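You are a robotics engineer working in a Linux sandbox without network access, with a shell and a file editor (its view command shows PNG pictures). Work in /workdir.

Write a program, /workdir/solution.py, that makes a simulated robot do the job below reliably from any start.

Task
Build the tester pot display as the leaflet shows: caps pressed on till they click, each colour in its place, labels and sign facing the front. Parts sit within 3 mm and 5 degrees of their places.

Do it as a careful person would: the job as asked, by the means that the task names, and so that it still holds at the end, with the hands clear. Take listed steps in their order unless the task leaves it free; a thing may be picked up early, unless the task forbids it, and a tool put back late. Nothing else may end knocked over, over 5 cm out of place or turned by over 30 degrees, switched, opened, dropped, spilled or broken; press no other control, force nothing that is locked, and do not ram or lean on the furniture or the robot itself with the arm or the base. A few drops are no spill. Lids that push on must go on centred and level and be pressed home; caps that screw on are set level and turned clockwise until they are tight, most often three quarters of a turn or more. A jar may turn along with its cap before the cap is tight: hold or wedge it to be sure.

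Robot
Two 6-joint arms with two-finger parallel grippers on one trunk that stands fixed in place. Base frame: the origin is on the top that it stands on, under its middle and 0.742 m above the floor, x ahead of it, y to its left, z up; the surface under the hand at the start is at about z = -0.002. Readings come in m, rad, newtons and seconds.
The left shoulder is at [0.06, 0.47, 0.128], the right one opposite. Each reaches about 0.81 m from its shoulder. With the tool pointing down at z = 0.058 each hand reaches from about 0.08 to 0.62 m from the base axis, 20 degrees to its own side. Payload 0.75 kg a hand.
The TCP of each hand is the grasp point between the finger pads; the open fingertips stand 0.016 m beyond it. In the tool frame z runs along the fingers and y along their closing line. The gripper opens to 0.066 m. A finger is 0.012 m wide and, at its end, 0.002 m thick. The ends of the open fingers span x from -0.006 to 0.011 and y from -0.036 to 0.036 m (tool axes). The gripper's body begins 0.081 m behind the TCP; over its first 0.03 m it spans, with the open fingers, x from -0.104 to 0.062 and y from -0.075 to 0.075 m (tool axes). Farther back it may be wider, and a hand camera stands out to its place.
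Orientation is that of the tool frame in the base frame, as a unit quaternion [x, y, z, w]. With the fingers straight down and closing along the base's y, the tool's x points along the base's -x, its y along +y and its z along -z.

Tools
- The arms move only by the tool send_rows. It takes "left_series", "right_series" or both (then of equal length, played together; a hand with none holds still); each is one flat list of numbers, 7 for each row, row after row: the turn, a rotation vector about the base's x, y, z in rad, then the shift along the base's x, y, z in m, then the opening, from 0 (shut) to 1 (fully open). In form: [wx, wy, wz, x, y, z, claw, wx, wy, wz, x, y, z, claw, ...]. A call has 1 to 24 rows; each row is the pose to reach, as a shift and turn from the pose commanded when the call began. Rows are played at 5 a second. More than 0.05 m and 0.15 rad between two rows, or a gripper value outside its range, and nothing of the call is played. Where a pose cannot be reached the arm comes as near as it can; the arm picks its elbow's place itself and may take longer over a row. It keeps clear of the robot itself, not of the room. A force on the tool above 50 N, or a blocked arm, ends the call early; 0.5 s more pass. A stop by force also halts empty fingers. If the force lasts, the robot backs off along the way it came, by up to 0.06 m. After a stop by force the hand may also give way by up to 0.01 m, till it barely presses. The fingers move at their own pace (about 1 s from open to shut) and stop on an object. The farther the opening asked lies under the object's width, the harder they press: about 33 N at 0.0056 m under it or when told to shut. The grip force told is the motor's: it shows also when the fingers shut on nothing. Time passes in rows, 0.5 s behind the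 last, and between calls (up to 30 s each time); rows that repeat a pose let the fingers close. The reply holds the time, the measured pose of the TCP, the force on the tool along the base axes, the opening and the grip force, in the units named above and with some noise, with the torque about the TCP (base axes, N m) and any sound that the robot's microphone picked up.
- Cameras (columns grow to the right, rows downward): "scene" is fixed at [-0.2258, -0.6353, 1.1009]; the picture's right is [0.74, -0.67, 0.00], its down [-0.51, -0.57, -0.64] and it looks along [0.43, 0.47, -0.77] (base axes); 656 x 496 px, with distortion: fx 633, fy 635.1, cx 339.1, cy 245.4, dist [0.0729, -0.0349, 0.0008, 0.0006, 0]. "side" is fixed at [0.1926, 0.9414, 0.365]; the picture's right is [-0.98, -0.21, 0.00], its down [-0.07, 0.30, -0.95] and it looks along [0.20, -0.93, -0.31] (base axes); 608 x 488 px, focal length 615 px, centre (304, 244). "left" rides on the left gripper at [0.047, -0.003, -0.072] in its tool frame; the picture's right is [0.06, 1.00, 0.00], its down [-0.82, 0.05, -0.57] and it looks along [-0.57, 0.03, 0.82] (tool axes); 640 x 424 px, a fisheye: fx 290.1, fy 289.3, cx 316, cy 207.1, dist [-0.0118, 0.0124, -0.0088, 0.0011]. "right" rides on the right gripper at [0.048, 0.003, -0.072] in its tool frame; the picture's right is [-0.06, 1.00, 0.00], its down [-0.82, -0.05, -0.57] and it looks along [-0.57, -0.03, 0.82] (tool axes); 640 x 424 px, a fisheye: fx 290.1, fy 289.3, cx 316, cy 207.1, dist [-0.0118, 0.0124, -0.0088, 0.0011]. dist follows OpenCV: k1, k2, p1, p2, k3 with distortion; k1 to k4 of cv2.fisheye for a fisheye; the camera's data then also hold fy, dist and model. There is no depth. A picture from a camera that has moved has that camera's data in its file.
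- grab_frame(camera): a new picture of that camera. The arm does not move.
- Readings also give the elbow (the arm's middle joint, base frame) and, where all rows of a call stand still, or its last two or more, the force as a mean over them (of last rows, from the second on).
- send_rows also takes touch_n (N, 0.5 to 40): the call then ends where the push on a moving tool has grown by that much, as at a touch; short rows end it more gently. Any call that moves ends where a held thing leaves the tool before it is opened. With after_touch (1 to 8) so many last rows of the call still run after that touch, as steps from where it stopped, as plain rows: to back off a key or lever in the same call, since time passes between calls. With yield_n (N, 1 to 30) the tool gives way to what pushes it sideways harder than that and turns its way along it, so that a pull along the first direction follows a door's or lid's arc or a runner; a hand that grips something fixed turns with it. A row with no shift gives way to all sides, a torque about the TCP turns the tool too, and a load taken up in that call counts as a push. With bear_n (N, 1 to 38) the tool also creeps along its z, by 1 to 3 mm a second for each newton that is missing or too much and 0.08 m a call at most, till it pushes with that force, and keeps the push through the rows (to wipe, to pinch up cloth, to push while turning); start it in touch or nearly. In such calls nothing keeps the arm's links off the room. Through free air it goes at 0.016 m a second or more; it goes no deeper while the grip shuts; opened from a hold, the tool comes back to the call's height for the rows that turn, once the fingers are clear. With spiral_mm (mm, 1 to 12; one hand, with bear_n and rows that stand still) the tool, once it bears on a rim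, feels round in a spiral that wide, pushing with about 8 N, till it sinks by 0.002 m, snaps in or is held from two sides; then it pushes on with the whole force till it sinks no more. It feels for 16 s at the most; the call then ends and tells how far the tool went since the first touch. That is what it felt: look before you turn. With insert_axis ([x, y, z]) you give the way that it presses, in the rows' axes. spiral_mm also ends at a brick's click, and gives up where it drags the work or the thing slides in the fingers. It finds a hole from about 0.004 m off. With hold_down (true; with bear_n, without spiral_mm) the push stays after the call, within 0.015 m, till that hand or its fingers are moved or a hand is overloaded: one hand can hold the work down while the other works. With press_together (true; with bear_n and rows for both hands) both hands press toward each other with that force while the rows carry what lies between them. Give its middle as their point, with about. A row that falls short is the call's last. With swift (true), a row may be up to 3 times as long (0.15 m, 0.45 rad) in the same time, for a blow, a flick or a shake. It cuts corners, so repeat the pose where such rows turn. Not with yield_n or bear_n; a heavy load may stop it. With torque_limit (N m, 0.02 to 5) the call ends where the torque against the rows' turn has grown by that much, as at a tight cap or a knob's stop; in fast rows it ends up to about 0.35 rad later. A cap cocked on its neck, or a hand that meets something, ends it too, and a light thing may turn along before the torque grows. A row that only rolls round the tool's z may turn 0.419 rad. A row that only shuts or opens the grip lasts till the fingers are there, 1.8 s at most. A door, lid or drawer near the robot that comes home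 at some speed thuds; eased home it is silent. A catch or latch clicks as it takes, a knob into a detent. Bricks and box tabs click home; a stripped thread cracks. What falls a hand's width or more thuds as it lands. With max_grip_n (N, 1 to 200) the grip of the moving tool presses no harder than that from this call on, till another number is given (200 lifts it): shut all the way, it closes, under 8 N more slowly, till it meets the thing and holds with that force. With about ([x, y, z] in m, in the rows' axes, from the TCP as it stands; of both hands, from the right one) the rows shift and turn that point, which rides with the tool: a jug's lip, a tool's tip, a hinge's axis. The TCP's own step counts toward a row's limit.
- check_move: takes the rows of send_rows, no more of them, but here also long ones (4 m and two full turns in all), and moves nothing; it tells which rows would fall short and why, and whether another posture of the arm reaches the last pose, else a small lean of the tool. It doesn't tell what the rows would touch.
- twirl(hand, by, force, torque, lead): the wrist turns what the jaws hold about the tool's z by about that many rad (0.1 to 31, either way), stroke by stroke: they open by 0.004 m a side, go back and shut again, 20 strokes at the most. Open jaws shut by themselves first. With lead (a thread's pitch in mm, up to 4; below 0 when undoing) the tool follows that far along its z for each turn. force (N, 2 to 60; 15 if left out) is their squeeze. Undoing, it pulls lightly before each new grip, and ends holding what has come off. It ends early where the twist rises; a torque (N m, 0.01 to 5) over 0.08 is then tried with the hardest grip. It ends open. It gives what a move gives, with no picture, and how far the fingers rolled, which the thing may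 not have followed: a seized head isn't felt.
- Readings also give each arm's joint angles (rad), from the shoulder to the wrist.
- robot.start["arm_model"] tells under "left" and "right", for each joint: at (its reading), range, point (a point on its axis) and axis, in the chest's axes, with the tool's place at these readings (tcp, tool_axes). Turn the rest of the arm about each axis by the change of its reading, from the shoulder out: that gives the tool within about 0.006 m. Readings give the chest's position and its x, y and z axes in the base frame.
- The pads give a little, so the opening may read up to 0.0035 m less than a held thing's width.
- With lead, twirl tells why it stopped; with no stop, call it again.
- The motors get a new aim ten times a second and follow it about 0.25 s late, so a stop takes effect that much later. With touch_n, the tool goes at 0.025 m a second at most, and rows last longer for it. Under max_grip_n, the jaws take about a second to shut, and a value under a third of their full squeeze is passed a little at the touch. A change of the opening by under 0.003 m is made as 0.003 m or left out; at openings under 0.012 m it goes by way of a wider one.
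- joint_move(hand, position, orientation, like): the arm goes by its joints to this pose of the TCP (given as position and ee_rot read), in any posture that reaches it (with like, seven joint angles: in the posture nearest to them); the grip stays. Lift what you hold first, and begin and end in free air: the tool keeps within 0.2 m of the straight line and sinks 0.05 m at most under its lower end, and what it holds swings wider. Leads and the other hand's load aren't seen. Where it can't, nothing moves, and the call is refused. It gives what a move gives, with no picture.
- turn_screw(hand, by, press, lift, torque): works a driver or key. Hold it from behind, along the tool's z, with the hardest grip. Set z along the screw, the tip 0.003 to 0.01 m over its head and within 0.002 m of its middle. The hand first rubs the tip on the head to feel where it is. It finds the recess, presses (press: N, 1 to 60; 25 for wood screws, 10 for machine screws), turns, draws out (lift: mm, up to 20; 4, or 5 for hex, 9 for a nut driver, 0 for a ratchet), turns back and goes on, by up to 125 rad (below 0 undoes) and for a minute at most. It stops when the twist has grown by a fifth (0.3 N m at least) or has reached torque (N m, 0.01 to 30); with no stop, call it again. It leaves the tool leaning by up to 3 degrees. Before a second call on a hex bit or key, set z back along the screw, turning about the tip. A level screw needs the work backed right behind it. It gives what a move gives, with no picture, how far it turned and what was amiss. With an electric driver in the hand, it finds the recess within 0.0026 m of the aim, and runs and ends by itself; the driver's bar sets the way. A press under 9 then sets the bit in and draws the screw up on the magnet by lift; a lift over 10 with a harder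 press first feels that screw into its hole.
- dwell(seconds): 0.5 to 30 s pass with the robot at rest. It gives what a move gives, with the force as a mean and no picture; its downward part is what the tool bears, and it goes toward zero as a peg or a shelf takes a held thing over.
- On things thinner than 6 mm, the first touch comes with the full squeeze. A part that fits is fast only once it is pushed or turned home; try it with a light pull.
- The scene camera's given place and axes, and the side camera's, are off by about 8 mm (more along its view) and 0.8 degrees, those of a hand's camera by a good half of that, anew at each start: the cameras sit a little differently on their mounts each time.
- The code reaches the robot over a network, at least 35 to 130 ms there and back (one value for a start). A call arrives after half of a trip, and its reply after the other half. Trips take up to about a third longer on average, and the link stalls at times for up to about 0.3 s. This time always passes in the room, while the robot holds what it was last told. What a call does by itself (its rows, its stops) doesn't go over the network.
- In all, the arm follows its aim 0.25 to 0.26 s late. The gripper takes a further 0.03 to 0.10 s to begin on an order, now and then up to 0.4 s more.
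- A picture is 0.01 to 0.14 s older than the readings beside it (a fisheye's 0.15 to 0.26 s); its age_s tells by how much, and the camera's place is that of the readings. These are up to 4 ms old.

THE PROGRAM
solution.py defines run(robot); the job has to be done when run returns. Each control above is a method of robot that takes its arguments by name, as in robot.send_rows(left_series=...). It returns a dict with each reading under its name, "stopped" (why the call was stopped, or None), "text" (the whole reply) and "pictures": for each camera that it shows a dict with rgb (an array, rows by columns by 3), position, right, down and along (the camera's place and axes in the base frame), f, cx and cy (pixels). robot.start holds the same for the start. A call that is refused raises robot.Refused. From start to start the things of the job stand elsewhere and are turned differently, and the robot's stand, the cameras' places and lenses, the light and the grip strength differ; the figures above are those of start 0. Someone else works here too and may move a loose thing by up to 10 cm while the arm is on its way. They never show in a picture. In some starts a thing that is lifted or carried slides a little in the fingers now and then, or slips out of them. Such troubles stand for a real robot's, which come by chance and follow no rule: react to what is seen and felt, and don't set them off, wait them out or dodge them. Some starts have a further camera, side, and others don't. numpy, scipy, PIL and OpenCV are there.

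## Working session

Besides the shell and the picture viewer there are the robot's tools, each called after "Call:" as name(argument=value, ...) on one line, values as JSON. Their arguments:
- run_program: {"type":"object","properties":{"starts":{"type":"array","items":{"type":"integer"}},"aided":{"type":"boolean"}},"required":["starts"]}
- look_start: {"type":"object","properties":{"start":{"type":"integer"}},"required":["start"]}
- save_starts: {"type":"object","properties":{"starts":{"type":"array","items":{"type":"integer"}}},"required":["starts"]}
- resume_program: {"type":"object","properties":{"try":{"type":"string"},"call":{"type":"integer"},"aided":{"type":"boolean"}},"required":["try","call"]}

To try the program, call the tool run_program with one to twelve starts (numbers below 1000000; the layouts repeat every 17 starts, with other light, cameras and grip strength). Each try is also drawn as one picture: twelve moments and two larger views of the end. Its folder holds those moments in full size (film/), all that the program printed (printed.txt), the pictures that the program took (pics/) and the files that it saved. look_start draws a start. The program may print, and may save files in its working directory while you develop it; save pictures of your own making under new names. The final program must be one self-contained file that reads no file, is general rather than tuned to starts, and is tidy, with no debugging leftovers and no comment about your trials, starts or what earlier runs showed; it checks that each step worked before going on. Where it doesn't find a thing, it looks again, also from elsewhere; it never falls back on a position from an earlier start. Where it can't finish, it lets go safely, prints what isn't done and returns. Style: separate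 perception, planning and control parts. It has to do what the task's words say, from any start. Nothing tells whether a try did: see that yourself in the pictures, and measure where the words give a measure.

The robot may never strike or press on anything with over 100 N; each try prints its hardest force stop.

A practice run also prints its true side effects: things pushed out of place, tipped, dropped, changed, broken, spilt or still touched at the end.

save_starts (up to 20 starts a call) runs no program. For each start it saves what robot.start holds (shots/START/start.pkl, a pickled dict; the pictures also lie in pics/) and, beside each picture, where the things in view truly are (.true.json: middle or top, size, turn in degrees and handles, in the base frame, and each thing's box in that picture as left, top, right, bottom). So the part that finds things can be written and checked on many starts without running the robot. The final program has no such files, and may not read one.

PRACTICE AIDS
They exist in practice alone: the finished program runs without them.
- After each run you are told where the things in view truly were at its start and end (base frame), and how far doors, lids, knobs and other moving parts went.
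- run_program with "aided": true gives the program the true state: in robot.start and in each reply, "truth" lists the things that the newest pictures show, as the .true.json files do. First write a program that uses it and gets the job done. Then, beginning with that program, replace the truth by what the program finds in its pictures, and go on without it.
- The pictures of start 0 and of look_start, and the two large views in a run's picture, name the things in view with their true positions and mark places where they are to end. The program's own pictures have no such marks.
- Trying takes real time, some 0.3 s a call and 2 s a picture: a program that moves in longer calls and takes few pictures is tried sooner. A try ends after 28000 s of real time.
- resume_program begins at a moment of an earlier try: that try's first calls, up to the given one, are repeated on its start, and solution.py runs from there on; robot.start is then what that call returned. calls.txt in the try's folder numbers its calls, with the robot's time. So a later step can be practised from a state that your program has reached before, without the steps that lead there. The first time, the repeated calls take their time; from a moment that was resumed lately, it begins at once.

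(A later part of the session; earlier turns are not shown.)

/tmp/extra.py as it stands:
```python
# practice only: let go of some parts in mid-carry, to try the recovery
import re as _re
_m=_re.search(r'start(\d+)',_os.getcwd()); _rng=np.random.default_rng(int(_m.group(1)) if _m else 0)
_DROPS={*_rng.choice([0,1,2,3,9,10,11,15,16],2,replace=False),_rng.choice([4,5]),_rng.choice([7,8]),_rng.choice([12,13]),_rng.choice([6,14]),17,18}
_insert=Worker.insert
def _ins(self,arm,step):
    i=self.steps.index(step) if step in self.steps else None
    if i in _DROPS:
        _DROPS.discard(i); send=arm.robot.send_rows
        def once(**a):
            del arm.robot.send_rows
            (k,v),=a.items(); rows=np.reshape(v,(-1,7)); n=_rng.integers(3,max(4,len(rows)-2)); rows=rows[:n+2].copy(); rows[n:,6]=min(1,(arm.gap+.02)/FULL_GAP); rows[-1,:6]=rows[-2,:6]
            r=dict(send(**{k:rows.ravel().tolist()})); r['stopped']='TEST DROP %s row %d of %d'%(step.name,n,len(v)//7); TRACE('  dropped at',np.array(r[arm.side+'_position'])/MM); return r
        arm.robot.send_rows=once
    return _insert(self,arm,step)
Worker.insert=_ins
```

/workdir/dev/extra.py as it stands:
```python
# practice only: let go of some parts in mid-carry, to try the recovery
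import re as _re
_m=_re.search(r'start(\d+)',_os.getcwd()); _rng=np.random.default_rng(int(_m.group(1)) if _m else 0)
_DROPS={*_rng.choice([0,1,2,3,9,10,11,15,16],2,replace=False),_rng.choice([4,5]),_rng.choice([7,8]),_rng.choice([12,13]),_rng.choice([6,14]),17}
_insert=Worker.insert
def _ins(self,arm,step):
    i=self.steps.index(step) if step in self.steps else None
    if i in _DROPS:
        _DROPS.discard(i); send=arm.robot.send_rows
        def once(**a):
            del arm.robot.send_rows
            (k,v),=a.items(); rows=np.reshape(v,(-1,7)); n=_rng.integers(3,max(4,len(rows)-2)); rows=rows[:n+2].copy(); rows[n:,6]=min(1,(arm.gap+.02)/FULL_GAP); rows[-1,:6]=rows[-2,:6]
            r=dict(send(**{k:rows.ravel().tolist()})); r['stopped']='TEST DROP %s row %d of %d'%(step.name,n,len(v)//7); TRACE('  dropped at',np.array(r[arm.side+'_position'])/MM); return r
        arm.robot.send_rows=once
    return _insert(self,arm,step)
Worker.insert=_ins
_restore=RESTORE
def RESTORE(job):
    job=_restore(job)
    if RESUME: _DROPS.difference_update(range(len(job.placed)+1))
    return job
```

```bash
cd /workdir && rm -f dev/extra.py && cat src/45_scene.py
```

```text
# ======================================================================================
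# Perception: what is where
# ======================================================================================

@dataclass(eq=False)
class Thing:
    kind: Kind
    pose: np.ndarray
    name: str
    faced: bool = False
    held: bool = False
    origin: np.ndarray = None
    seat: np.ndarray = None
    checked: bool = True

    @property
    def shape(self):
        return LABELLED_POT if self.faced else self.kind.shape

    @property
    def solids(self):
        return self.kind.shape.solids.at(self.pose)

    @property
    def middle(self):
        return carry(self.pose, self.kind.middle)

    @property
    def upright(self):
        return lean(self.pose) < 6 * DEG


class Missing(Setback):
    """A thing is not where it was last seen."""

    def __init__(self, thing):
        super().__init__(f"the {thing.name} is not where it was")
        self.thing = thing


def unspun(kind, pose, before):
    """A round thing's outline does not show a turn about its axis, so that stays as it was."""
    return pose @ turn(2, -heading(invert(before) @ pose)) if kind.period == 0 else pose


def end_for_end(kind, pose):
    return pose @ shift(z=kind.body_height) @ turn(1, np.pi)


def rolled_level(kind, pose):
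    """Roll a round thing that lies on its side until its y axis is level, for the fingers close along that."""
    return pose @ turn(2, np.arctan2(pose[2, 1], pose[2, 0])) if kind.period == 0 and abs(pose[2, 2]) < 0.9 else pose


def paint_at(points, views):
    return list(PAINTS)[colour_agreement(points, views, list(PAINTS.values())).sum(0).argmax()]


ROUND = np.arange(120) * 3 * DEG


def creaminess(pot, views, others, heights, painted):
    """For each angle round a pot, from -1 to 1: whether it has the label's colour at some heights, against another."""
    out = np.c_[np.sin(ROUND), -np.cos(ROUND), 0 * ROUND]
    label, weight = np.zeros(len(ROUND)), np.zeros(len(ROUND))
    tint = unit(np.add(CREAM, 0.1)) - unit(np.add(PAINTS[pot.name], 0.1))
    for view in views:
        plain = carry(pot.pose, 21 * MM * out + painted * MM * UP)
        facing = (unit(view.eye - plain) * (out @ pot.pose[:3, :3].T)).sum(1)
        trust = np.clip(facing - 0.25, 0, 0.4) * view.shows(plain, others) / np.linalg.norm(view.eye - pot.middle)
        paint = unit(view.colours(plain) + 0.1)
        for height in heights:
            ring = carry(pot.pose, POT_RADIUS * out + height * MM * UP)
            share = (unit(view.colours(ring) + 0.1) - paint) @ tint / (tint @ tint)
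            seen = trust * view.shows(ring, others)
            label, weight = label + seen * np.clip(4 * share - 1.8, -1, 1), weight + seen
    return label / (weight + 0.5 * len(heights))


def read_label(pot, views, others):
    """The turn about its axis that takes a pot's front to the middle of its label, if that shows clearly."""
    window = np.where(np.abs(wrap(ROUND[:, None] - ROUND)) < LABEL_ANGLE, 1, -1)
    scores = window @ creaminess(pot, views, others, (13, 19, 27, 32), 44)
    best = scores.argmax()
    rival = scores[np.abs(wrap(ROUND - ROUND[best])) > 14 * DEG].max()
    DBG.append((pot.name, scores[best], scores[best] - rival))  #dev
    return ROUND[best] if scores[best] - rival > 3 else None


class Scene:
    """The things on the table, as far as the pictures have shown them."""

    STOCK = {POT: 9, SHELVES["long shelf"]: 1, SHELVES["short shelf"]: 1, ARCH: 1, SIGN: 1, POSTS["long post"]: 2,
             CAP: 2, POSTS["short post"]: 2}
    RAISED = {ARCH: 8 * MM, SIGN: 5 * MM, POSTS["long post"]: 5 * MM}
    STANDS = {ARCH: box([-0.105, -0.025, -8 * MM], [0.105, 0.025, 0]),
              SIGN: box([-0.087, -0.02, -5 * MM], [0.087, 0.02, 0]) + box([-0.087, -0.01, 0], [0.087, 0.01, 13 * MM])}
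    STANDING, LEANING = freedom(10, 10, 1.5, 0.5, 0.5, 10), freedom(10, 10, 1, 3, 3, 10)
    SETTLED, LYING = freedom(10, 10, 0.4, 0.3, 0.3, 10), freedom(10, 10, 8, 12, 12, 10)
    ALOFT, IN_PLACE = freedom(5, 5, 4, 1, 1, 2), freedom(1, 1, 1, 0.5, 0.5, 4)
    CELL = 20 * MM

    def __init__(self):
        self.table = 0.0
        self.base = None
        self.things, self.lost = [], []
        self.fixtures = robot_solids(self.table)
        self.clutter = Solids()
        self.bare_spots = np.zeros((0, 2))

    @property
    def seated(self):
        return [thing for thing in self.things if thing.seat is not None]

    @property
    def loose(self):
        return [thing for thing in self.things if thing.seat is None and thing.kind in self.STOCK]

    def of(self, kind):
        return [thing for thing in self.things if thing.kind is kind]

    def solids(self, *without):
        return sum((thing.solids for thing in self.things if not thing.held and thing not in without), self.fixtures)

    # ---- the first look round

    def set_base(self, pose):
        self.table, self.base = pose[2, 3], Thing(BASE, pose, "base", seat=np.eye(4))
        self.things.append(self.base)

    def take_stock(self, views):
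        """Find the things as they are laid out, and note the parts that were not seen."""
        self.fence_in(self.find(LEAFLET, 1, views))
        self.find(CUP, 3, views)
        for kind, count in self.STOCK.items():
            if kind is POSTS["long post"]:
                self.find_rack(views)
            for thing in self.find(kind, count, views):
                self.note_stand(thing)
        self.name_pots(views)
        self.lost = [Thing(POT, None, name) for name in PAINTS if all(pot.name != name for pot in self.of(POT))]
        self.lost += [Thing(kind, None, kind.name) for kind, count in self.STOCK.items() if kind is not POT
                      for _ in range(count - len(self.of(kind)))]

    def note_stand(self, thing):
        if thing.kind in self.STANDS and thing.upright and 2.5 * MM < thing.pose[2, 3] - self.table < 12 * MM:
            self.fixtures += self.STANDS[thing.kind].at(thing.pose)

    def fence_in(self, leaflets):
        """The wall behind the leaflet, and the leaflets of the next work places, which stand in line with it."""
        for leaflet in leaflets:
            ground = shift(*leaflet.pose[:3, 3]) @ turn(2, heading(leaflet.pose))
            self.fixtures += box([-1.5, 0.185, -0.02], [1.5, 0.5, 1]).at(ground)
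            for side in (-1, 1):
                self.fixtures += LEAFLET.shape.solids.at(leaflet.pose @ shift(0.74 * side))

    def candidates(self, kind, views, area, others, tries, any_way=False):
        """Scores and fits, the best first, of things that stand as they are laid out, or else rest any way."""
        rests = [shift(z=self.RAISED.get(kind, 0)) @ kind.rests[0]]
        if any_way:
            bearers = [BASE, *SHELVES.values()] + [POT] * (kind.period > 0)
            tops = {round(thing.seat[2, 3] + thing.kind.height, 3) for thing in self.seated if thing.kind in bearers}
            rests = kind.sprawls([0, 11 * MM, *(top - 2 * MM for top in tops)])
        poses, scores = search(kind, shift(z=self.table) @ rests, views, area, others)
        if any_way:
            poses, scores = search_askew(kind, poses, scores, views)
        return best_fits(kind, poses, scores, views, others, self.LYING if any_way else self.STANDING, tries)

    def find(self, kind, count, views):
        """Add things of a kind until the scene has that many of them."""
        found, wanted = [], count - len(self.of(kind))
        for score, fit in self.candidates(kind, views, WORKSPACE, self.solids(), wanted + 7) if wanted else []:
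            if score > kind.sure and len(found) < wanted and not overlaps(kind, fit.pose, self.solids()):
                found.append(Thing(kind, fit.pose, kind.name))
                self.things.append(found[-1])
        return found

    def find_rack(self, views):
        """The rack lies round the foot of a long post; the posts then stand in its holes."""
        post, others = POSTS["long post"], self.solids()
        feet = [fit.pose[:2, 3] for _, fit in self.candidates(post, views, WORKSPACE, others, 5)]
        ways = np.concatenate([turn(2, np.arange(120) * 3 * DEG) @ shift(x) for x in RACK_HOLES[2:]])
        poses = np.array([shift(*foot, self.table) @ ways for foot in feet]).reshape(-1, 4, 4)
        fits = best_fits(RACK, poses, edge_scores(RACK.shape, poses, views, 2.5), views, others, self.STANDING, 3)
        if fits and fits[0][0] > RACK.sure:
            self.things.append(Thing(RACK, fits[0][1].pose, RACK.name))
            poses = fits[0][1].pose @ shift(RACK_HOLES, 0, self.RAISED[post])
            fits = best_fits(post, poses, np.ones(len(poses)), views, self.solids(), self.STANDING, len(poses))
            self.things += [Thing(post, fit.pose, post.name) for score, fit in fits[:2] if score > 0.85 * post.sure]

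    def name_pots(self, views):
        pots = self.of(POT)
        lids = np.array([carry(pot.pose, [0, 0, 48 * MM]) for pot in pots]).reshape(-1, 3)
        agreement = colour_agreement(lids, views, list(PAINTS.values()))
        for row, column in zip(*linear_sum_assignment(-np.log(agreement + 1e-3))):
            pots[row].name = list(PAINTS)[column]
            self.face(pots[row], views_of(POT, pots[row].pose, views, most=12))

    def map_table(self, views):
        """Note where the table is bare, and where things that are no part of the job lie on it."""
        spots, size = WORKSPACE.spots(self.CELL / 2)
        points = np.c_[spots, np.full(len(spots), self.table)]
        agreement = colour_agreement(points, views, [np.mean([view.table for view in views], 0)]).reshape(size)
        unexplained = self.solids().distance(points + 10 * MM * UP).reshape(size) > 22 * MM
        covered = cv2.morphologyEx(np.uint8((agreement < 0.22) & unexplained), cv2.MORPH_OPEN, np.ones((2, 2)))
        spots, half = spots.reshape(*size, 2), self.CELL / 4
        for row, column in zip(*np.nonzero(np.diff(covered[::2], axis=1, prepend=0) == 1)):
            first, length = spots[2 * row, column], np.argmin(np.r_[covered[2 * row, column:], 0])
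            self.clutter += box([*(first - [2 * half, half]), self.table],
                                [*(first + [2 * half, (2 * length - 1) * half]), self.table + 30 * MM])
        self.bare_spots = spots[::2, ::2][cv2.erode(np.float32(agreement), np.ones((5, 5)))[::2, ::2] > 0.45]

    # ---- keeping track

    def lose(self, thing):
        thing.held, thing.faced, thing.seat = False, False, None
        if thing in self.things:
            self.things.remove(thing)
            self.lost.append(thing)

    def regain(self, thing, pose):
        thing.pose = pose
        self.lost.remove(thing)
        self.things.append(thing)

    def has_room(self, kind, pose, others):
        """Whether a thing could rest there: not afloat, and not sunk into anything firm but a socket."""
        skin = carry(pose, kind.skin)
        above_table = skin[:, 2].min() - self.table
        afloat = above_table > 32 * MM and others.distance(skin).min() > 6 * MM
        sunk = lean(pose) > 15 * DEG and self.solids(*self.loose).distance(skin).min() < -8 * MM
        return not (above_table < -6 * MM or afloat or sunk or overlaps(kind, pose, others))

    def traces(self, thing, views, area):
        """Scores and poses, the best first, of what might be a lost thing: in an area, or near its last pose."""
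        kind, others = thing.kind, self.solids(thing)
        if kind is POT:
            kind = replace(POT, colours=[PAINTS[thing.name]], probes=lattice([0], [0], (6, 47)))
        fits = [each for any_way in (False, True) for each in self.candidates(kind, views, area, others, 6, any_way)]
        fits += [] if thing.pose is None else [refit(kind, thing.pose, views, others, self.LYING)]
        fits += [refit(kind, end_for_end(kind, fit.pose), views, others, self.LYING)
                 for _, fit in fits if fit.support > 0.4]
        found = [(score - 0.02 * (lean(fit.pose) > 6 * DEG), rolled_level(kind, fit.pose)) for score, fit in fits
                 if self.has_room(kind, fit.pose, others)
                 and (thing.kind is not POT or paint_at(carry(fit.pose, kind.probes), views) == thing.name)]
        TRACE("  traces", thing.name, *["%.2f %s %.0f" % (s, _fmt(p[:3, 3] / MM), lean(p) / DEG) for s, p in sorted(found, key=lambda e: -e[0])[:3]])  #dev
        return sorted(found, key=lambda each: -each[0])

    def tell_ends(self, thing, views):
        """Both ends look much alike, but a pot's label lies nearer to its bottom and a shelf's top has recesses."""
        kind, others, wrong_way = thing.kind, self.solids(thing), False
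        if kind is POT:
            low, high = (creaminess(thing, views, others, [height], 52 - height).clip(0).sum() for height in (12, 40))
            wrong_way = high > 2 * low + 3
            TRACE("  ends", thing.name, "%.1f %.1f" % (low, high))  #dev
        elif kind in SHELVES.values() and thing.pose[2, 2] < 0:
            plain, recessed = (refit(kind, pose, views, others, self.LYING)[0]
                               for pose in (thing.pose, end_for_end(kind, thing.pose)))
            wrong_way = recessed > 0.84 * plain
            TRACE("  ends", thing.name, "%.2f %.2f" % (plain, recessed))  #dev
        if wrong_way:
            thing.pose = end_for_end(kind, thing.pose)

    def face(self, pot, views):
        """Turn a pot's frame to its label, if the pictures show where that is."""
        others = self.solids(pot)
        angle = read_label(pot, views, others)
        if angle is not None:
            fit = fit_pose(LABELLED_POT, pot.pose @ turn(2, angle), views, self.IN_PLACE, others, (4, 2))
            pot.pose, pot.faced = fit.pose, True
        return angle is not None

    def resight(self, thing, views, span=12 * MM):
        """Fit a resting thing anew near its known pose; gives the fit, and how surely it shows the thing."""
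        kind, others, frame = thing.kind, self.solids(thing), level_frame(thing.kind, thing.pose)
        if thing.held:
            frame[:3, :3] = views[0].tool[:3, :3]
        swing = 0 if kind.period == 0 and thing.upright else 6 * DEG
        x, y, yaw = grid((span, 2 * MM), (span, 2 * MM), (swing, 1.5 * DEG))
        trials = frame @ shift(x, y) @ turn(2, yaw) @ invert(frame) @ thing.pose
        pose = trials[np.argmax(edge_scores(kind.shape, trials, views, 3) - 0.003 * np.hypot(x, y) / MM)]
        leeway = self.SETTLED if thing.upright else self.LEANING
        fit = fit_pose(kind.shape, pose, views, self.ALOFT if thing.held else leeway, others, frame=level_frame(kind, pose))
        fit.pose = unspun(kind, fit.pose, thing.pose)
        return fit, credit(kind, fit, views, others)

    def resight_neighbours(self, thing, views):
        """A thing that fell may have shoved the loose parts beside it."""
        for other in self.loose:
            if other is not thing and other.solids.distance(carry(thing.pose, thing.kind.skin)).min() < 15 * MM:
                fit, score = self.resight(other, views, 30 * MM)
                TRACE("  neighbour", other.name, "%.2f" % score, to_twist(invert(other.pose) @ fit.pose) / UNITS)  #dev
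                other.pose = fit.pose if score > other.kind.sure else other.pose

    # ---- the display

    def fit_display(self, pose, views, near=(0, 0, 0), load=Solids()):
        """Fit the base, with the parts that stand firm on it, above all near one of its points."""
        shape, others = Shape(), self.solids(*self.seated) + load
        for thing in self.seated:
            if thing.kind is POT:
                others += POT.shape.solids.at(pose @ thing.seat)
            else:
                shape.add_shape(thing.kind.shape, thing.seat)
        return fit_pose(shape, pose, views, freedom(1.5, 1.5, 1, 0.3, 0.3, 0.7), others, (12, 6, 3, 2),
                        frame=pose @ shift(*near))

    def sight_display(self, views, near, load=Solids()):
        """The base's pose as these pictures show it."""
        fit = self.fit_display(self.base.pose, views, near, load)
        TRACE("  display", "%.2f %.0f" % (fit.support, fit.amount), to_twist(invert(self.base.pose @ shift(*near)) @ fit.pose @ shift(*near)) / UNITS, fit.spread(near) / MM)  #dev
        if fit.refuted:
            raise Missing(self.base)
        if fit.spread()[:2].max() < 0.5 * MM:
            self.move_display(fit.pose)
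        return fit.pose

    def move_display(self, pose):
        level = shift(*pose[:2, 3], self.table) @ turn(2, heading(pose))
        for thing in self.seated:
            thing.pose = level @ thing.seat

    def sight_seat(self, step, views, load):
        """Where a step's seat is. The posts have some play, so a part that they carry is fitted by itself."""
        if step.support == "table":
            return self.base.pose @ step.seat
        base = self.sight_display(views, step.seat[:3, 3], load)
        support = next(thing for thing in self.seated if thing.name == step.support)
        if support is self.base:
            return base @ step.seat
        fit = fit_pose(support.kind.shape, base @ support.seat, views, freedom(1, 1, 0.5, 0.2, 0.2, 0.4),
                       self.solids(support) + load, frame=base @ step.seat)
        TRACE("  support", "%.2f %.0f" % (fit.support, fit.amount), to_twist(invert(base @ step.seat) @ fit.pose @ invert(support.seat) @ step.seat) / UNITS)  #dev
        return fit.pose @ invert(support.seat) @ step.seat

    def find_display(self, views):
        """Find the base anew, after it was moved."""
        area, others = Area(*self.base.pose[:2, 3], 0.13), self.solids(*self.seated)
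        poses = [self.base.pose] + [fit.pose for _, fit in self.candidates(BASE, views, area, others, 6)]
        fit = max((self.fit_display(pose, views) for pose in poses), key=lambda each: each.support)
        TRACE("  base", "%.2f %.0f" % (fit.support, fit.amount), to_twist(invert(self.base.pose) @ fit.pose) / UNITS)  #dev
        if fit.refuted:
            raise Missing(self.base)
        self.move_display(fit.pose)

    def sight_seated(self, things, views):
        """For seated things: the pose at which each is seen, and how far that is off its seat (infinite if unseen)."""
        base, sightings = self.sight_display(views, np.mean([thing.seat[:3, 3] for thing in things], 0)), []
        for thing in things:
            kind, seat = thing.kind, base @ thing.seat
            fit = fit_pose(kind.shape, seat, views, freedom(1, 1, 1, 1.5, 1.5, 1), self.solids(thing), reaches=(12, 6, 3, 2))
            pose = unspun(kind, fit.pose, seat)
            miss = np.linalg.norm(carry(pose, kind.skin) - carry(seat, kind.skin), axis=1).max()
            TRACE("  misfit", thing.name, "%.2f %.0f" % (fit.support, fit.amount), to_twist(invert(seat) @ pose) / UNITS, "%.1f" % (miss / MM))  #dev
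            sightings.append((pose, np.inf if fit.refuted else miss))
        return sightings

    def label_turn(self, pot, views):
        """How far a seated pot's label is turned from the front, and how unsure that is (infinitely, if unseen)."""
        others = self.solids(pot)
        pose = unspun(POT, fit_pose(POT.shape, pot.pose, views, self.IN_PLACE, others).pose, pot.pose)
        angle = read_label(replace(pot, pose=pose), views, others)
        if angle is None:
            TRACE("  label", pot.name, DBG[-1], None)  #dev
            return 0.0, np.inf
        fit = fit_pose(LABELLED_POT, pose @ turn(2, angle), views, self.IN_PLACE, others, (4, 2))
        TRACE("  label", pot.name, DBG[-1], "%.0f" % (wrap(angle) / DEG), "%.1f" % (heading(invert(self.base.pose) @ fit.pose) / DEG), "sd %.2f" % (np.sqrt(fit.covariance[5, 5]) / DEG))  #dev
        return heading(invert(self.base.pose) @ fit.pose), np.sqrt(fit.covariance[5, 5])

    # ---- in the fingers

    def sight_held(self, thing, hold, view, front=None):
        """The pose of a thing in the fingers: near its hold (the tool's pose in its frame), unless it has slid."""
        shape, pose, pads = thing.kind.shape, view.tool @ invert(hold), view.tool @ shift(*PADS)
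        x, z, swing = grid((12 * MM, 2 * MM), (12 * MM, 2 * MM), (16 * DEG, 2 * DEG))
        trials = pads @ shift(x, 0, z) @ turn(1, swing) @ invert(pads) @ pose
        starts = pose, trials[edge_scores(shape, trials, [front or view], 3, samples=80).argmax()]
        if thing.kind is SIGN:
            return self.sight_held_sign(starts, pads, view, front)
        leeways = freedom(1.5, 0.3, 1, 0.5, 2, 0.7), freedom(5, 0.3, 5, 0.5, 8, 1)
        kept, moved = (fit_pose(shape, start, [view], leeway, expected=pose, frame=pads, wobble=Eye.STEADY / 2)
                       for start, leeway in zip(starts, leeways))
        TRACE("  held", "%.2f %.2f %.0f" % (kept.support, moved.support, kept.amount), *(to_twist(invert(pads) @ fit.pose @ invert(pose) @ pads) / UNITS for fit in (kept, moved)), "SLID" * int(moved.support > kept.support + 0.03))  #dev
        return unspun(thing.kind, (moved if moved.support > kept.support + 0.03 else kept).pose, pose)

    def sight_held_sign(self, starts, pads, view, front):
        """Seen edge on, the sign shows only where its plane is; a slide within that plane shows from the front."""
        pose, pitch = starts[0], SWATCHES[1] - SWATCHES[0]
        if front:
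            fits = [fit_pose(SIGN.shape, start @ shift(along), [front], freedom(5, 0.01, 5, 0.01, 8, 0.01), self.solids(),
                             expected=pose, frame=pads) for along in (0, -pitch, pitch) for start in starts]
            TRACE("  front", *("%.2f" % credit(SIGN, f, [front], self.solids()) for f in fits), "%.0f" % fits[0].amount, to_twist(invert(pose) @ max(fits, key=lambda fit: credit(SIGN, fit, [front], self.solids())).pose) / UNITS)  #dev
            pose = max(fits, key=lambda fit: credit(SIGN, fit, [front], self.solids())).pose
        fit = fit_pose(SIGN.shape, pose, [view], freedom(0.01, 0.2, 0.01, 0.2, 0.01, 0.3), reaches=(3, 2), frame=pads,
                       wobble=Eye.STEADY / 2)
        TRACE("  held", "%.2f %.0f" % (fit.support, fit.amount), to_twist(invert(pads) @ fit.pose @ invert(pose) @ pads) / UNITS)  #dev
        return fit.pose
```

```bash
cd /workdir && cat src/80_job.py src/70_worker.py
```

```text
# ======================================================================================
# Control: the job
# ======================================================================================

class Job(Worker):
    STATIONS = ((0.25, 0.36, (1.2, -0.2, -1.6, -2.8)), (0.43, 0.51, (-1.4, 0.1, 1.6)), (0.42, 0.30, (1.5, 0, -1.5, -2.8)),
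                (0.30, 0.08, (-2.8, -1.4, 0, 1.3)), (0.2, 0.22, (-2.9,)))
    BASE_VIEWS = ((0, 0, 0.01), (1.3, 0.3, 0.09), (-1.3, 0.3, 0.09), (0, 0.55, 0.16), (2.5, 0, 0.04), (-2.5, 0, 0.04))
    LOOKOUTS = [(x, y) for x in (0.2, 0.48) for y in (-0.45, -0.22, 0.0, 0.22, 0.45)]
    MOST_TRIES = 7

    def __init__(self, robot):
        super().__init__(robot)
        self.steps, self.placed = leaflet_steps(), {}
        self.tries, self.shunned = Counter(), []
        self.base_moved = self.reviewed = False

    # ---- the first look round, from above everything

    def tour(self, arm, tools):
        views = []
        for joints in arm.linkage.solve(np.array(tools)):
            if arm.linkage.allows(joints):
                arm.follow([joints])
                views.append(self.look(arm))
        return views

    def leave(self, arm):
        arm.follow([arm.home])
        arm.parked = True

    def round_the_base(self, arm, centre):
        outward = np.arctan2(*(centre - arm.linkage.shoulder[:2])[::-1])
        for yaw, tilt, distance in self.BASE_VIEWS:
            tools = np.array([shift(*centre) @ turn(2, outward) @ shift(-back) @ turn(2, yaw)
                              @ hand_pose(0.04 - distance, 0, 0.18, 0, tilt) for back in np.arange(0.05, 0.4, 0.03)])
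            yield tools[arm.linkage.allows(arm.linkage.solve(tools)).argmax()]

    def survey(self):
        for arm in self.arms.values():
            arm.relax()
            self.leave(arm)
        views = []
        for arm in self.arms.values():
            sign = arm.stated.sign
            seen = self.tour(arm, [hand_pose(x, sign * y, 0.22, sign * yaw, 0.25)
                                   for x, y, yaws in self.STATIONS for yaw in yaws])
            self.leave(arm)
            arm.eye.balance(seen)
            arm.eye.sight_fingers(seen[:5], search=True)
            views += [arm.eye.place(view) for view in seen]
        base = glimpse_base(views)
        if base is None:
            raise Setback("the base was not found")
        for arm in self.arms.values():
            tools = list(self.round_the_base(arm, base[:2, 3]))
            views += self.tour(arm, tools[:-2])
            arm.set_gap(20 * MM)
            views += self.tour(arm, tools[-2:])
            arm.opening = 1.0
            self.leave(arm)
        self.scene.set_base(calibrate_on_base({side: arm.eye for side, arm in self.arms.items()}, views, base))
        self.scene.take_stock(views)
        self.scene.map_table(views)
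        TRACE("stock", [thing.name for thing in self.scene.lost], [pot.name for pot in self.scene.of(POT) if not pot.faced])  #dev
        for thing in list(self.scene.lost):
            self.follow_traces(thing, views, WORKSPACE, 0.6) or self.seek(thing)

    # ---- looking again

    def look_over(self, x, y, half):
        return self.inspect(lattice((-1, 0, 1), (-1, 0, 1), [0]) * half / MM + [x, y, self.scene.table + 40 * MM], 0.25, count=3)

    def follow_traces(self, thing, views, area, least):
        """Take a close look at the likeliest traces of a lost thing; tells whether it was found."""
        last, tried = thing.pose, []
        for score, pose in self.scene.traces(thing, views, area):
            middle = carry(pose, thing.kind.middle)
            if score < least * thing.kind.sure or len(tried) == 3:
                break
            if all(np.linalg.norm(middle - each) > 25 * MM for each in tried):
                tried.append(middle)
                self.scene.regain(thing, pose)
                with suppress(Setback):
                    if self.recognise(thing):
                        return True
                self.scene.lose(thing)
                thing.pose = last
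        return False

    def recognise(self, thing):
        views = self.inspect(carry(thing.pose, thing.kind.skin[::5]), 0.13 + thing.kind.reach, count=3, without=[thing])
        traces = self.scene.traces(thing, views, Area(*thing.middle[:2], 40 * MM))
        if not traces or traces[0][0] < thing.kind.sure:
            return False
        thing.pose = traces[0][1]
        self.scene.resight_neighbours(thing, views)
        self.scene.note_stand(thing)
        self.scene.tell_ends(thing, views)
        return True

    def seek(self, thing):
        """Look for a lost thing: round where it was last seen, then all over the table."""
        spots, views = self.LOOKOUTS, []
        if thing.pose is not None:
            last = thing.middle[:2]
            spots = [last] + sorted(spots, key=lambda spot: np.linalg.norm(spot - last))
        for spot in spots:
            with suppress(Setback):
                least = 0.75 if views else 0.45
                views += self.look_over(*spot, 0.1)
                if self.follow_traces(thing, views, Area(*spot, 0.2), least):
                    return
        self.follow_traces(thing, views, WORKSPACE, 0.4)

    def find_label(self, pot):
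        views = []
        while not pot.faced and pot.upright:
            if len(views) >= 6:
                raise Missing(pot)
            views = self.inspect(carry(pot.pose, POT.skin[::3]), 0.16, count=2, without=[pot], earlier=views)
            fit, _ = self.scene.resight(pot, views)
            if fit.support < 0.42:
                raise Missing(pot)
            pot.pose = fit.pose
            self.scene.tell_ends(pot, views)
            self.scene.face(pot, views)

    # ---- the leaflet's steps

    def part_for(self, step):
        for thing in [thing for thing in self.scene.lost if thing.name == step.name]:
            self.seek(thing)
        goal = (self.scene.base.pose @ step.seat)[:3, 3]
        loose = [thing for thing in self.scene.loose if thing.name == step.name]
        if not loose:
            self.tries[step] += 2
            raise Setback(f"the {step.name} was not found")
        return min(loose, key=lambda thing: np.linalg.norm(thing.middle - goal))

    def fetch(self, step):
        """Get a step's part into a hand, held so that it can go to its seat."""
        thing = self.part_for(step)
        for _ in range(5):
            if thing.kind is POT:
                self.find_label(thing)
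            plan = self.planner.transfer(thing, self.scene.base.pose @ step.seat, self.shunned)
            if plan is None:
                self.shove(thing)
                thing = self.part_for(step)
                continue
            TRACE("STEP", step.name, plan.side, "%.1f" % plan.cost, "stage" * (plan.stage is not None), "air" * (plan.other_hold is not None), "tilt %.0f" % ((np.pi - lean(plan.hold)) / DEG))  #dev
            arm = self.arms[plan.side]
            self.shunned.append((plan.side, thing.pose @ plan.hold))
            self.pick(arm, thing, plan.hold)
            if plan.stage is None:
                return arm
            if plan.other_hold is None:
                self.set_down(arm, plan.stage)
                continue
            self.hand_over(arm, plan.stage, plan.other_hold)
            if thing.kind is not POT or thing.faced:
                return self.other(arm)
            self.put_aside(self.other(arm))
        raise Setback(f"the {thing.name} could not be taken the right way")

    def carry_out(self, step):
        arm = next((arm for arm in self.arms.values() if arm.held), None) or self.fetch(step)
        thing, clicks = arm.held, arm.clicks
        thing.seat = self.insert(arm, step)
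        thing.pose, self.placed[step] = self.scene.base.pose @ thing.seat, thing
        thing.checked = thing.kind is not POT and (thing.kind is not CAP or arm.clicks > clicks)
        self.confirm([thing], [self.look(arm)], 2.5 * MM)

    def confirm(self, things, views, tolerance):
        """Make sure that parts sit in their places; whatever seems not to gets a second look."""
        for thing, (_, miss) in zip(things, self.scene.sight_seated(things, views)):
            if miss > tolerance:
                close = self.inspect(carry(thing.pose, thing.kind.skin[::3]), 0.12 + thing.kind.reach, count=2, without=[thing])
                pose, miss = self.scene.sight_seated([thing], close)[0]
                if miss > tolerance and self.undo(thing, pose):
                    raise Setback(f"the {thing.name} does not sit right") if np.isfinite(miss) else Missing(thing)

    def undo(self, thing, pose):
        """Have a part placed anew, unless others rest on it."""
        step = next(step for step, placed in self.placed.items() if placed is thing)
        later = [each.kind for each in self.steps[self.steps.index(step):] if each in self.placed]
        if thing.kind is not POT and (set(later) != {thing.kind} or thing.kind is CAP and thing.checked):
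            print(f"The {thing.name} seems to sit a little off its place.")
            return False
        del self.placed[step]
        thing.pose, thing.seat, self.reviewed = pose, None, False
        return True

    def press_home(self, cap):
        self.press_cap(cap)
        if not cap.checked:
            self.confirm([cap], self.inspect(carry(cap.pose, CAP.skin), 0.14, without=[cap]), 2.5 * MM)
            raise Setback("the cap has not clicked")

    def look_at_labels(self, pots, count):
        out = np.array([[np.sin(angle), -np.cos(angle), 0] for angle in (-LABEL_ANGLE, 0, LABEL_ANGLE)])
        points = np.vstack([carry(pot.pose, (POT_RADIUS + MM) * out + 22 * MM * UP) for pot in pots])
        normals = np.tile(out @ self.scene.base.pose[:3, :3].T, (len(pots), 1))
        return self.inspect(points, 0.14 + 0.01 * len(pots), normals, count)

    def check_labels(self, pots):
        """Look at some pots from the front, more closely where in doubt, and have those turned whose labels are off."""
        views = self.look_at_labels(pots, 3)
        self.confirm(pots, views, 3 * MM)
        for pot in pots:
            self.tries[pot] += 1
            limit = (1.8 + 0.7 * self.tries[pot]) * DEG
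            turned, doubt = self.scene.label_turn(pot, views)
            if abs(turned) > limit or doubt > 0.65 * DEG:
                turned, doubt = self.scene.label_turn(pot, views + self.look_at_labels([pot], 2))
            if np.isinf(doubt):
                all_round = self.inspect(carry(pot.pose, POT.skin[::3]), 0.15, count=3, without=[pot], earlier=views)
                turned, doubt = self.scene.label_turn(pot, all_round)
            if np.isinf(doubt):
                print(f"The label of the {pot.name} pot could not be checked.")
            pot.checked = True
            if abs(turned) > limit:
                self.undo(pot, pot.pose @ turn(2, turned))

    def review(self):
        """A last look at the whole display."""
        things = list(self.placed.values())
        points = np.array([carry(thing.pose, thing.kind.middle + [0, -23 * MM, 0]) for thing in things])
        front = np.tile(-self.scene.base.pose[:3, 1], (len(points), 1))
        self.confirm(things, self.inspect(points, 0.26, front, count=3), 4 * MM)
        self.reviewed = True

    # ---- the order of work

    def next_task(self):
        """What has to be done next, as a method and its arguments; None once all is done."""
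        step = next((step for step in self.steps if step not in self.placed), None)
        caps, pots = ([thing for thing in self.placed.values() if thing.kind is kind and not thing.checked]
                      for kind in (CAP, POT))
        if self.scene.base is None:
            return self.survey,
        if self.base_moved:
            return self.find_base,
        if caps:
            return self.press_home, caps[0]
        if pots and (step is None or step.kind is not POT):
            return self.check_labels, tuple(pots)
        if step:
            return self.carry_out, step
        return None if self.reviewed else (self.review,)

    def find_base(self):
        self.scene.find_display(self.look_over(*self.scene.base.pose[:2, 3], 0.15))
        self.base_moved = False

    def recover(self, setback):
        """After a setback, note what is no longer where it was, and free the hands unless they can go on."""
        missing = getattr(setback, "thing", None)
        self.base_moved |= missing is not None and missing is self.scene.base
        if missing is not None and missing is not self.scene.base and not missing.held:
            self.scene.lose(missing)
        for arm in self.arms.values():
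            arm.relax()
            if arm.held:
                arm.set_gap(0)
                if not arm.grips(arm.held):
                    self.scene.lose(arm.held)
                    arm.held = None
                elif not self.base_moved and arm.held.kind is not SIGN:
                    self.put_aside(arm)

    def put_aside(self, arm):
        self.set_down(arm, self.planner.place_aside(arm.side))

    def build(self):
        while task := self.next_task():
            self.scene.base is None or SNAPSHOT(self)  #dev
            self.tries[task[-1]] += 1
            if self.tries[task[-1]] > self.MOST_TRIES:
                return
            try:
                task[0](*task[1:])
                self.shunned.clear()
            except Setback as setback:
                print(f"Setback: {setback}.")
                TRACE("SETBACK", setback)  #dev
                with suppress(Setback):
                    self.recover(setback)

    def finish(self):
        """Let go of anything still held, clear the hands, and tell what is not done."""
        for arm in self.arms.values():
            for action in (self.put_aside, self.put_aside, self.put_down):
                with suppress(Setback):
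                    if arm.held:
                        action(arm)
            with suppress(Setback):
                self.park(arm)
        undone = [step.name for step in self.steps if step not in self.placed or not self.placed[step].checked]
        print("Not done: " + ", ".join(undone) + "." if undone else "The display is built.")


def run(robot):
    job = Job(robot)
    job = RESTORE(job)  #dev
    job.build()
    job.finish()


# ======================================================================================
# Control: looking, picking and placing
# ======================================================================================

class Worker:
    """The skills of the two arms. One arm works at a time, while the other waits at its home posture."""

    PROBES = ((0, 0), (0, 0), (0, 1), (0, -1), (1, 0), (-1, 0), (0, 1.8), (0, -1.8))

    def __init__(self, robot):
        self.arms = {side: Arm(robot, side) for side in OTHER_SIDE}
        self.scene = Scene()
        self.planner = Planner(self.scene, self.arms)
        self.spotter_error = np.eye(4)

    def other(self, arm):
        return self.arms[OTHER_SIDE[arm.side]]

    def look(self, arm):
        other = self.other(arm)
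        return arm.look(arm_solids(other.linkage, other.joints))

    # ---- moving

    def travel(self, arm, joints, gap=None):
        self.park(self.other(arm))
        self.go(arm, joints, gap)

    def go(self, arm, joints, gap=None):
        vias = self.planner.path(arm.side, joints, max(arm.gap, gap or 0))
        arm.opening = arm.opening if gap is None else gap / FULL_GAP
        arm.follow(vias)
        if gap is not None and abs(arm.gap - gap) > 3 * MM:
            arm.set_gap(gap)

    def park(self, arm):
        if not arm.parked:
            self.go(arm, arm.home)
            arm.parked = True

    def back_off(self, arm):
        arm.line_to(arm.tool @ shift(z=-Planner.BACK_OFF))

    def inspect(self, points, distance, normals=None, count=1, without=(), earlier=()):
        """Pictures of some points, from different directions."""
        views = list(earlier)
        for _ in range(count):
            side, joints = self.planner.viewpoint(points, distance, normals, views, without)
            self.travel(self.arms[side], joints, FULL_GAP)
            views.append(self.look(self.arms[side]))
        return views

    # ---- picking

    def track(self, arm, thing, span):
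        fit, score = self.scene.resight(thing, [self.look(arm)], span)
        TRACE("  track", thing.name, "score %.2f" % score, DBG[-1], "moved", to_twist(invert(thing.pose) @ fit.pose) / UNITS)  #dev
        if fit.support < 0.42:
            raise Missing(thing)
        thing.pose = fit.pose

    def take_hold(self, arm, thing, hold):
        """From right behind a hold, go in and close the fingers; where that fails, come back."""
        gap = arm.gap
        self.track(arm, thing, 12 * MM)
        try:
            arm.line_to(thing.pose @ hold @ shift(z=-4 * MM))
            self.track(arm, thing, 4 * MM)
            for _ in range(3):
                arm.creep(thing.pose @ hold, PADS[None])
                if np.linalg.norm(carry(arm.tool, PADS) - carry(thing.pose @ hold, PADS)) < 1.3 * MM:
                    break
            arm.set_gap(0)
            TRACE("  gap %.1f" % (arm.gap / MM), "hold off", to_twist(invert(hold) @ invert(thing.pose) @ arm.tool) / UNITS)  #dev
            if not arm.grips(thing):
                raise Missing(thing)
        except Setback:
            arm.set_gap(gap)
            self.back_off(arm)
            raise
        strayed = to_twist(invert(thing.pose @ hold @ shift(*PADS)) @ arm.tool @ shift(*PADS))
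        strayed *= [1, 0, 1, 0.5, 1, 1 if thing.kind.period == 0 else 0.5]
        arm.held, arm.hold = thing, GRIPS[thing.kind].settled(hold @ shift(*PADS) @ from_twist(strayed) @ shift(*-PADS))
        thing.held, thing.seat = True, None

    def pick(self, arm, thing, hold):
        behind = arm.linkage.solve(thing.pose @ hold @ shift(z=-Planner.BACK_OFF))
        self.travel(arm, behind, self.planner.opening(arm.side, thing, hold))
        self.take_hold(arm, thing, hold)
        thing.origin = thing.pose
        arm.line_to(shift(z=Planner.RISE) @ arm.tool)

    def shove(self, thing):
        """Push a thing into the open with the shut fingertips; it then has to be looked for."""
        side, start, end = self.planner.shoving(thing)
        TRACE("SHOVE", thing.name, side, start[:3, 3] / MM, end[:3, 3] / MM)  #dev
        arm = self.arms[side]
        self.travel(arm, arm.linkage.solve(start @ shift(z=-Planner.BACK_OFF)), 0.0)
        arm.line_to(start, 0.04)
        arm.line_to(end, 0.025)
        self.back_off(arm)
        thing.pose = end @ invert(start) @ thing.pose
        self.scene.lose(thing)

    def watch(self, arm):
        """Pictures of a held thing: by its own hand's camera, and by the other's if that stands by."""
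        views = [self.look(each) for each in (arm, self.other(arm)) if each is arm or not each.parked]
        if not arm.grips(arm.held):
            raise Setback(f"the {arm.held.name} has left the fingers")
        return views

    def check_hold(self, arm, views):
        """See how the held thing sits in the fingers."""
        for view in views[1:]:
            view.pose = self.spotter_error @ view.pose
        arm.held.pose = self.scene.sight_held(arm.held, GRIPS[arm.held.kind].settled(arm.hold), *views)
        arm.hold = invert(arm.held.pose) @ views[0].tool

    def hand_over(self, giver, place, hold):
        thing, taker = giver.held, self.other(giver)
        self.travel(giver, giver.linkage.solve(place @ giver.hold))
        self.check_hold(giver, self.watch(giver))
        behind = taker.linkage.solve(thing.pose @ hold @ shift(z=-Planner.BACK_OFF))
        self.go(taker, behind, GRIPS[thing.kind].open_gap)
        self.take_hold(taker, thing, hold)
        giver.held = None
        giver.set_gap(GRIPS[thing.kind].open_gap)
        self.back_off(giver)

    # ---- placing

    def post_spotter(self, seat):
        """The hand that holds the sign sees it edge on, so the other hand's camera watches from the front."""
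        points = carry(seat, lattice((-75, -45, 45, 75), [-12], (-10, 30, 70)))
        with suppress(Setback):
            side, joints = self.planner.viewpoint(points, 0.19, np.tile(-seat[:3, 1], (len(points), 1)))
            self.go(self.arms[side], joints, FULL_GAP)

    def aim_at(self, arm, step):
        """Where the seat is, as the camera that rides with the held part sees it."""
        views = self.watch(arm)
        seats = [self.scene.sight_seat(step, [view], arm.held.solids) for view in views]
        self.spotter_error = seats[0] @ invert(seats[-1])
        self.check_hold(arm, views)
        return seats[0]

    def insert(self, arm, step):
        """Set the held part into its seat and let go; gives which of the seat's like poses it took."""
        def above(height):
            return step.way_in(seat, step.depth + height, arm.linkage.shoulder) @ way_round @ arm.hold

        seat = self.scene.base.pose @ step.seat
        way_round = invert(seat) @ self.planner.placing(arm.side, arm.held, arm.hold, seat @ step.rest)
        self.travel(arm, arm.linkage.solve(above(25 * MM)))
        if step.support == "arch":
            self.post_spotter(seat)
        seat = self.aim_at(arm, step)
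        for x, y in np.array(self.PROBES) * step.play:
            arm.line_to(above(10 * MM), 0.04)
            seat = self.aim_at(arm, step)
            if self.lower(arm, step, seat @ shift(x, y), way_round) or step.support == "table":
                self.let_go(arm)
                return step.seat @ way_round
            arm.line_to(shift(z=16 * MM) @ arm.tool, 0.04)
        raise Setback(f"the {step.name} does not go into its place")

    def lower(self, arm, step, seat, way_round):
        """Go down in short strokes, pushing a little harder where the part stalls; tells whether it went in."""
        def height():
            return carry(invert(seat) @ arm.held.pose @ invert(way_round), step.feet)[:, 2]

        def stroke(level, free):
            hold = way_round @ arm.hold
            here, there = (step.way_in(seat, each, arm.linkage.shoulder) @ hold for each in (height().mean(), level))
            arm.creep(there, carry(invert(hold), step.feet), free, here)
            TRACE("  lower", carry(invert(seat) @ arm.held.pose @ invert(way_round), step.feet) / MM - step.feet / MM, arm.force[2:])  #dev

        for clearance in (6 * MM, 2.5 * MM):
            stroke(step.depth + clearance, True)
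        stalls = 0
        while height().mean() > 0.8 * MM and stalls < step.pushes:
            before = height().mean()
            stroke(max(before - 3.5 * MM, -MM) - stalls * 2 * MM, False)
            stalls += before - height().mean() < 1.3 * MM
            if stalls and height().mean() < 2.5 * MM:
                break
        self.check_hold(arm, self.watch(arm))
        TRACE("  height", height() / MM)  #dev
        return height().max() < step.drop

    def let_go(self, arm):
        thing = arm.held
        arm.relax()
        arm.held, thing.held = None, False
        arm.set_gap(GRIPS[thing.kind].narrow_gap)
        self.back_off(arm)

    def set_down(self, arm, place):
        thing, base = arm.held, self.scene.base.pose
        spot = shift(*place[:2, 3], self.scene.table) @ turn(2, heading(place))
        depth = 0.0 if place[2, 3] - self.scene.table < 2.5 * MM or lean(place) > 6 * DEG else SOCKET_DEPTH
        step = Step(thing.name, thing.kind, invert(base) @ spot, "table", depth, invert(spot) @ place)
        thing.pose = rolled_level(thing.kind, base @ self.insert(arm, step))

    def put_down(self, arm):
        """Lower the held thing right where it is until something bears it, and let go."""
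        while carry(arm.held.pose, arm.held.kind.skin)[:, 2].min() > self.scene.table + MM:
            height = arm.tool[2, 3]
            arm.creep(shift(z=-5 * MM) @ arm.tool, PADS[None], free=False)
            if height - arm.tool[2, 3] < 1.5 * MM:
                break
        self.let_go(arm)

    def press_cap(self, cap):
        """Press on a cap with the shut fingertips, until it clicks."""
        side, hold, tip = self.planner.pressing(cap)
        arm = self.arms[side]
        self.travel(arm, arm.linkage.solve(shift(z=25 * MM) @ cap.pose @ hold), 0.0)
        pose = self.scene.sight_seated([cap], [self.look(arm)])[0][0]
        arm.line_to(shift(z=10 * MM) @ pose @ hold)
        for height in (7 * MM, 4 * MM, 0.5 * MM):
            arm.creep(shift(z=height) @ pose @ hold, tip[None], free=height > 2 * MM)
        cap.checked = arm.bear_down(tip, carry(pose @ hold, tip), 38)
        arm.line_to(shift(z=Planner.RISE) @ arm.tool)
```

```bash
cd /workdir && cp /tmp/src_before_cem/* src/ && mkdir -p backup/src_ctx10 && cp src/* backup/src_ctx10/ && cat dev/ed.py && cat src/40_search.py | sed -n 100,160p && cat dev/ft.sh
```

```text
"""tiny edit helper: R(file prefix, old, new)"""
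import glob
def F(p): return glob.glob(f'/workdir/src/{p}*')[0]
def R(p,old,new):
    s=open(F(p)).read(); assert s.count(old)==1,(p,s.count(old),old[:60]); open(F(p),'w').write(s.replace(old,new))
def B(p,start,end,new):
    """replace from start up to (not including) end; end None = rest"""
    s=open(F(p)).read(); assert s.count(start)==1,(p,s.count(start),start); i=s.index(start); k=len(s) if end is None else s.index(end,i+1)
    open(F(p),'w').write(s[:i]+new+s[k:])
        round_thing = kind.period == 0 and abs(rest[2, 2]) > 0.999
        edges = edge_scores(kind.shape, placed, views, 2.5, round_thing, samples=30)
        best = np.argsort(-edges * np.sqrt(hues))[:2000]
        for detail in kind.details:
            edges[best] = np.minimum(edges[best], 0.05 + 2 * edge_scores(detail, placed[best], views, 2.5, round_thing))
        poses.append(placed[best])
        scores.append(edges[best] * np.sqrt(hues[best]))
    return np.concatenate(poses), np.concatenate(scores)


def edge_share(shape, pose, views, others):
    """How well the pictures' edges run along those of a shape."""
    found = possible = 0
    for view in views:
        points, pieces, _ = shape.outline(carry(invert(pose), view.eye))
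        seen = view.shows(carry(pose, points), others)
        agreement, weight = edge_agreement(view, 1.2, *(view.project(carry(pose, ends[seen]))
                                                        for ends in (points, points + 0.3 * pieces)))
        found, possible = found + agreement.sum(), possible + weight.sum()
    return max(found, 0) / (possible + 8)


def credit(kind, fit, views, others):
    """From 0 to 1: how surely a fit shows a thing of this kind."""
    hue = colour_agreement(carry(fit.pose, kind.probes), views, kind.colours).max(1).mean()
    if kind is SIGN:
        swatches = np.c_[SWATCHES, np.tile([-2 * MM, 26 * MM], (len(SWATCHES), 1))]
        hue = np.diag(colour_agreement(carry(fit.pose, swatches), views, list(PAINTS.values()))).mean()
    share, *details = (edge_share(shape, fit.pose, views, others) for shape in (kind.shape, *kind.details))
    DBG.append((fit.support, share, hue, *details))  #dev
    completeness = min([1] + [0.2 + 2.6 * detail / max(share, 0.1) for detail in details])
    return np.sqrt(fit.support * share) * min(1, 0.4 + 1.2 * hue) * completeness


def refit(kind, pose, views, others, leeway):
    """A score from 0 to 1, and the fit of a kind near a pose."""
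    close = views_of(kind, pose, views)
    fit = fit_pose(kind.shape, pose, close, leeway, others, frame=level_frame(kind, pose))
    return credit(kind, fit, close, others), fit


def best_fits(kind, poses, scores, views, others, leeway, tries):
    """Scores and fits of a kind at the likeliest of some poses, the best first."""
    middles, found = carry(poses, kind.middle[None])[:, 0], []
    while len(found) < tries and scores.max(initial=0) > 0.04:
        best = scores.argmax()
        alike = np.abs(wrap(heading(poses) - heading(poses[best]), kind.period or 2 * np.pi)) < 0.5
        scores[(np.linalg.norm(middles - middles[best], axis=1) < 18 * MM) & (alike | (kind.period == 0))] = 0
        if not overlaps(kind, poses[best], others):
            found.append(refit(kind, poses[best], views, others, leeway))
    return sorted(found, key=lambda each: -each[0])
#!/bin/bash
# ft.sh "args1" "args2" ... : run fake.py, two at a time
i=0; for a in "$@"; do i=$((i+1)); echo "$a tag=$i"; done | xargs -P2 -I{} bash -c 'o=$(python /workdir/dev/fake.py {} 2>&1 | grep -v "^cpu" | uniq -w 10 | tail -${N:-8} | cut -c1-200); echo "== {}"; echo "$o"'
```

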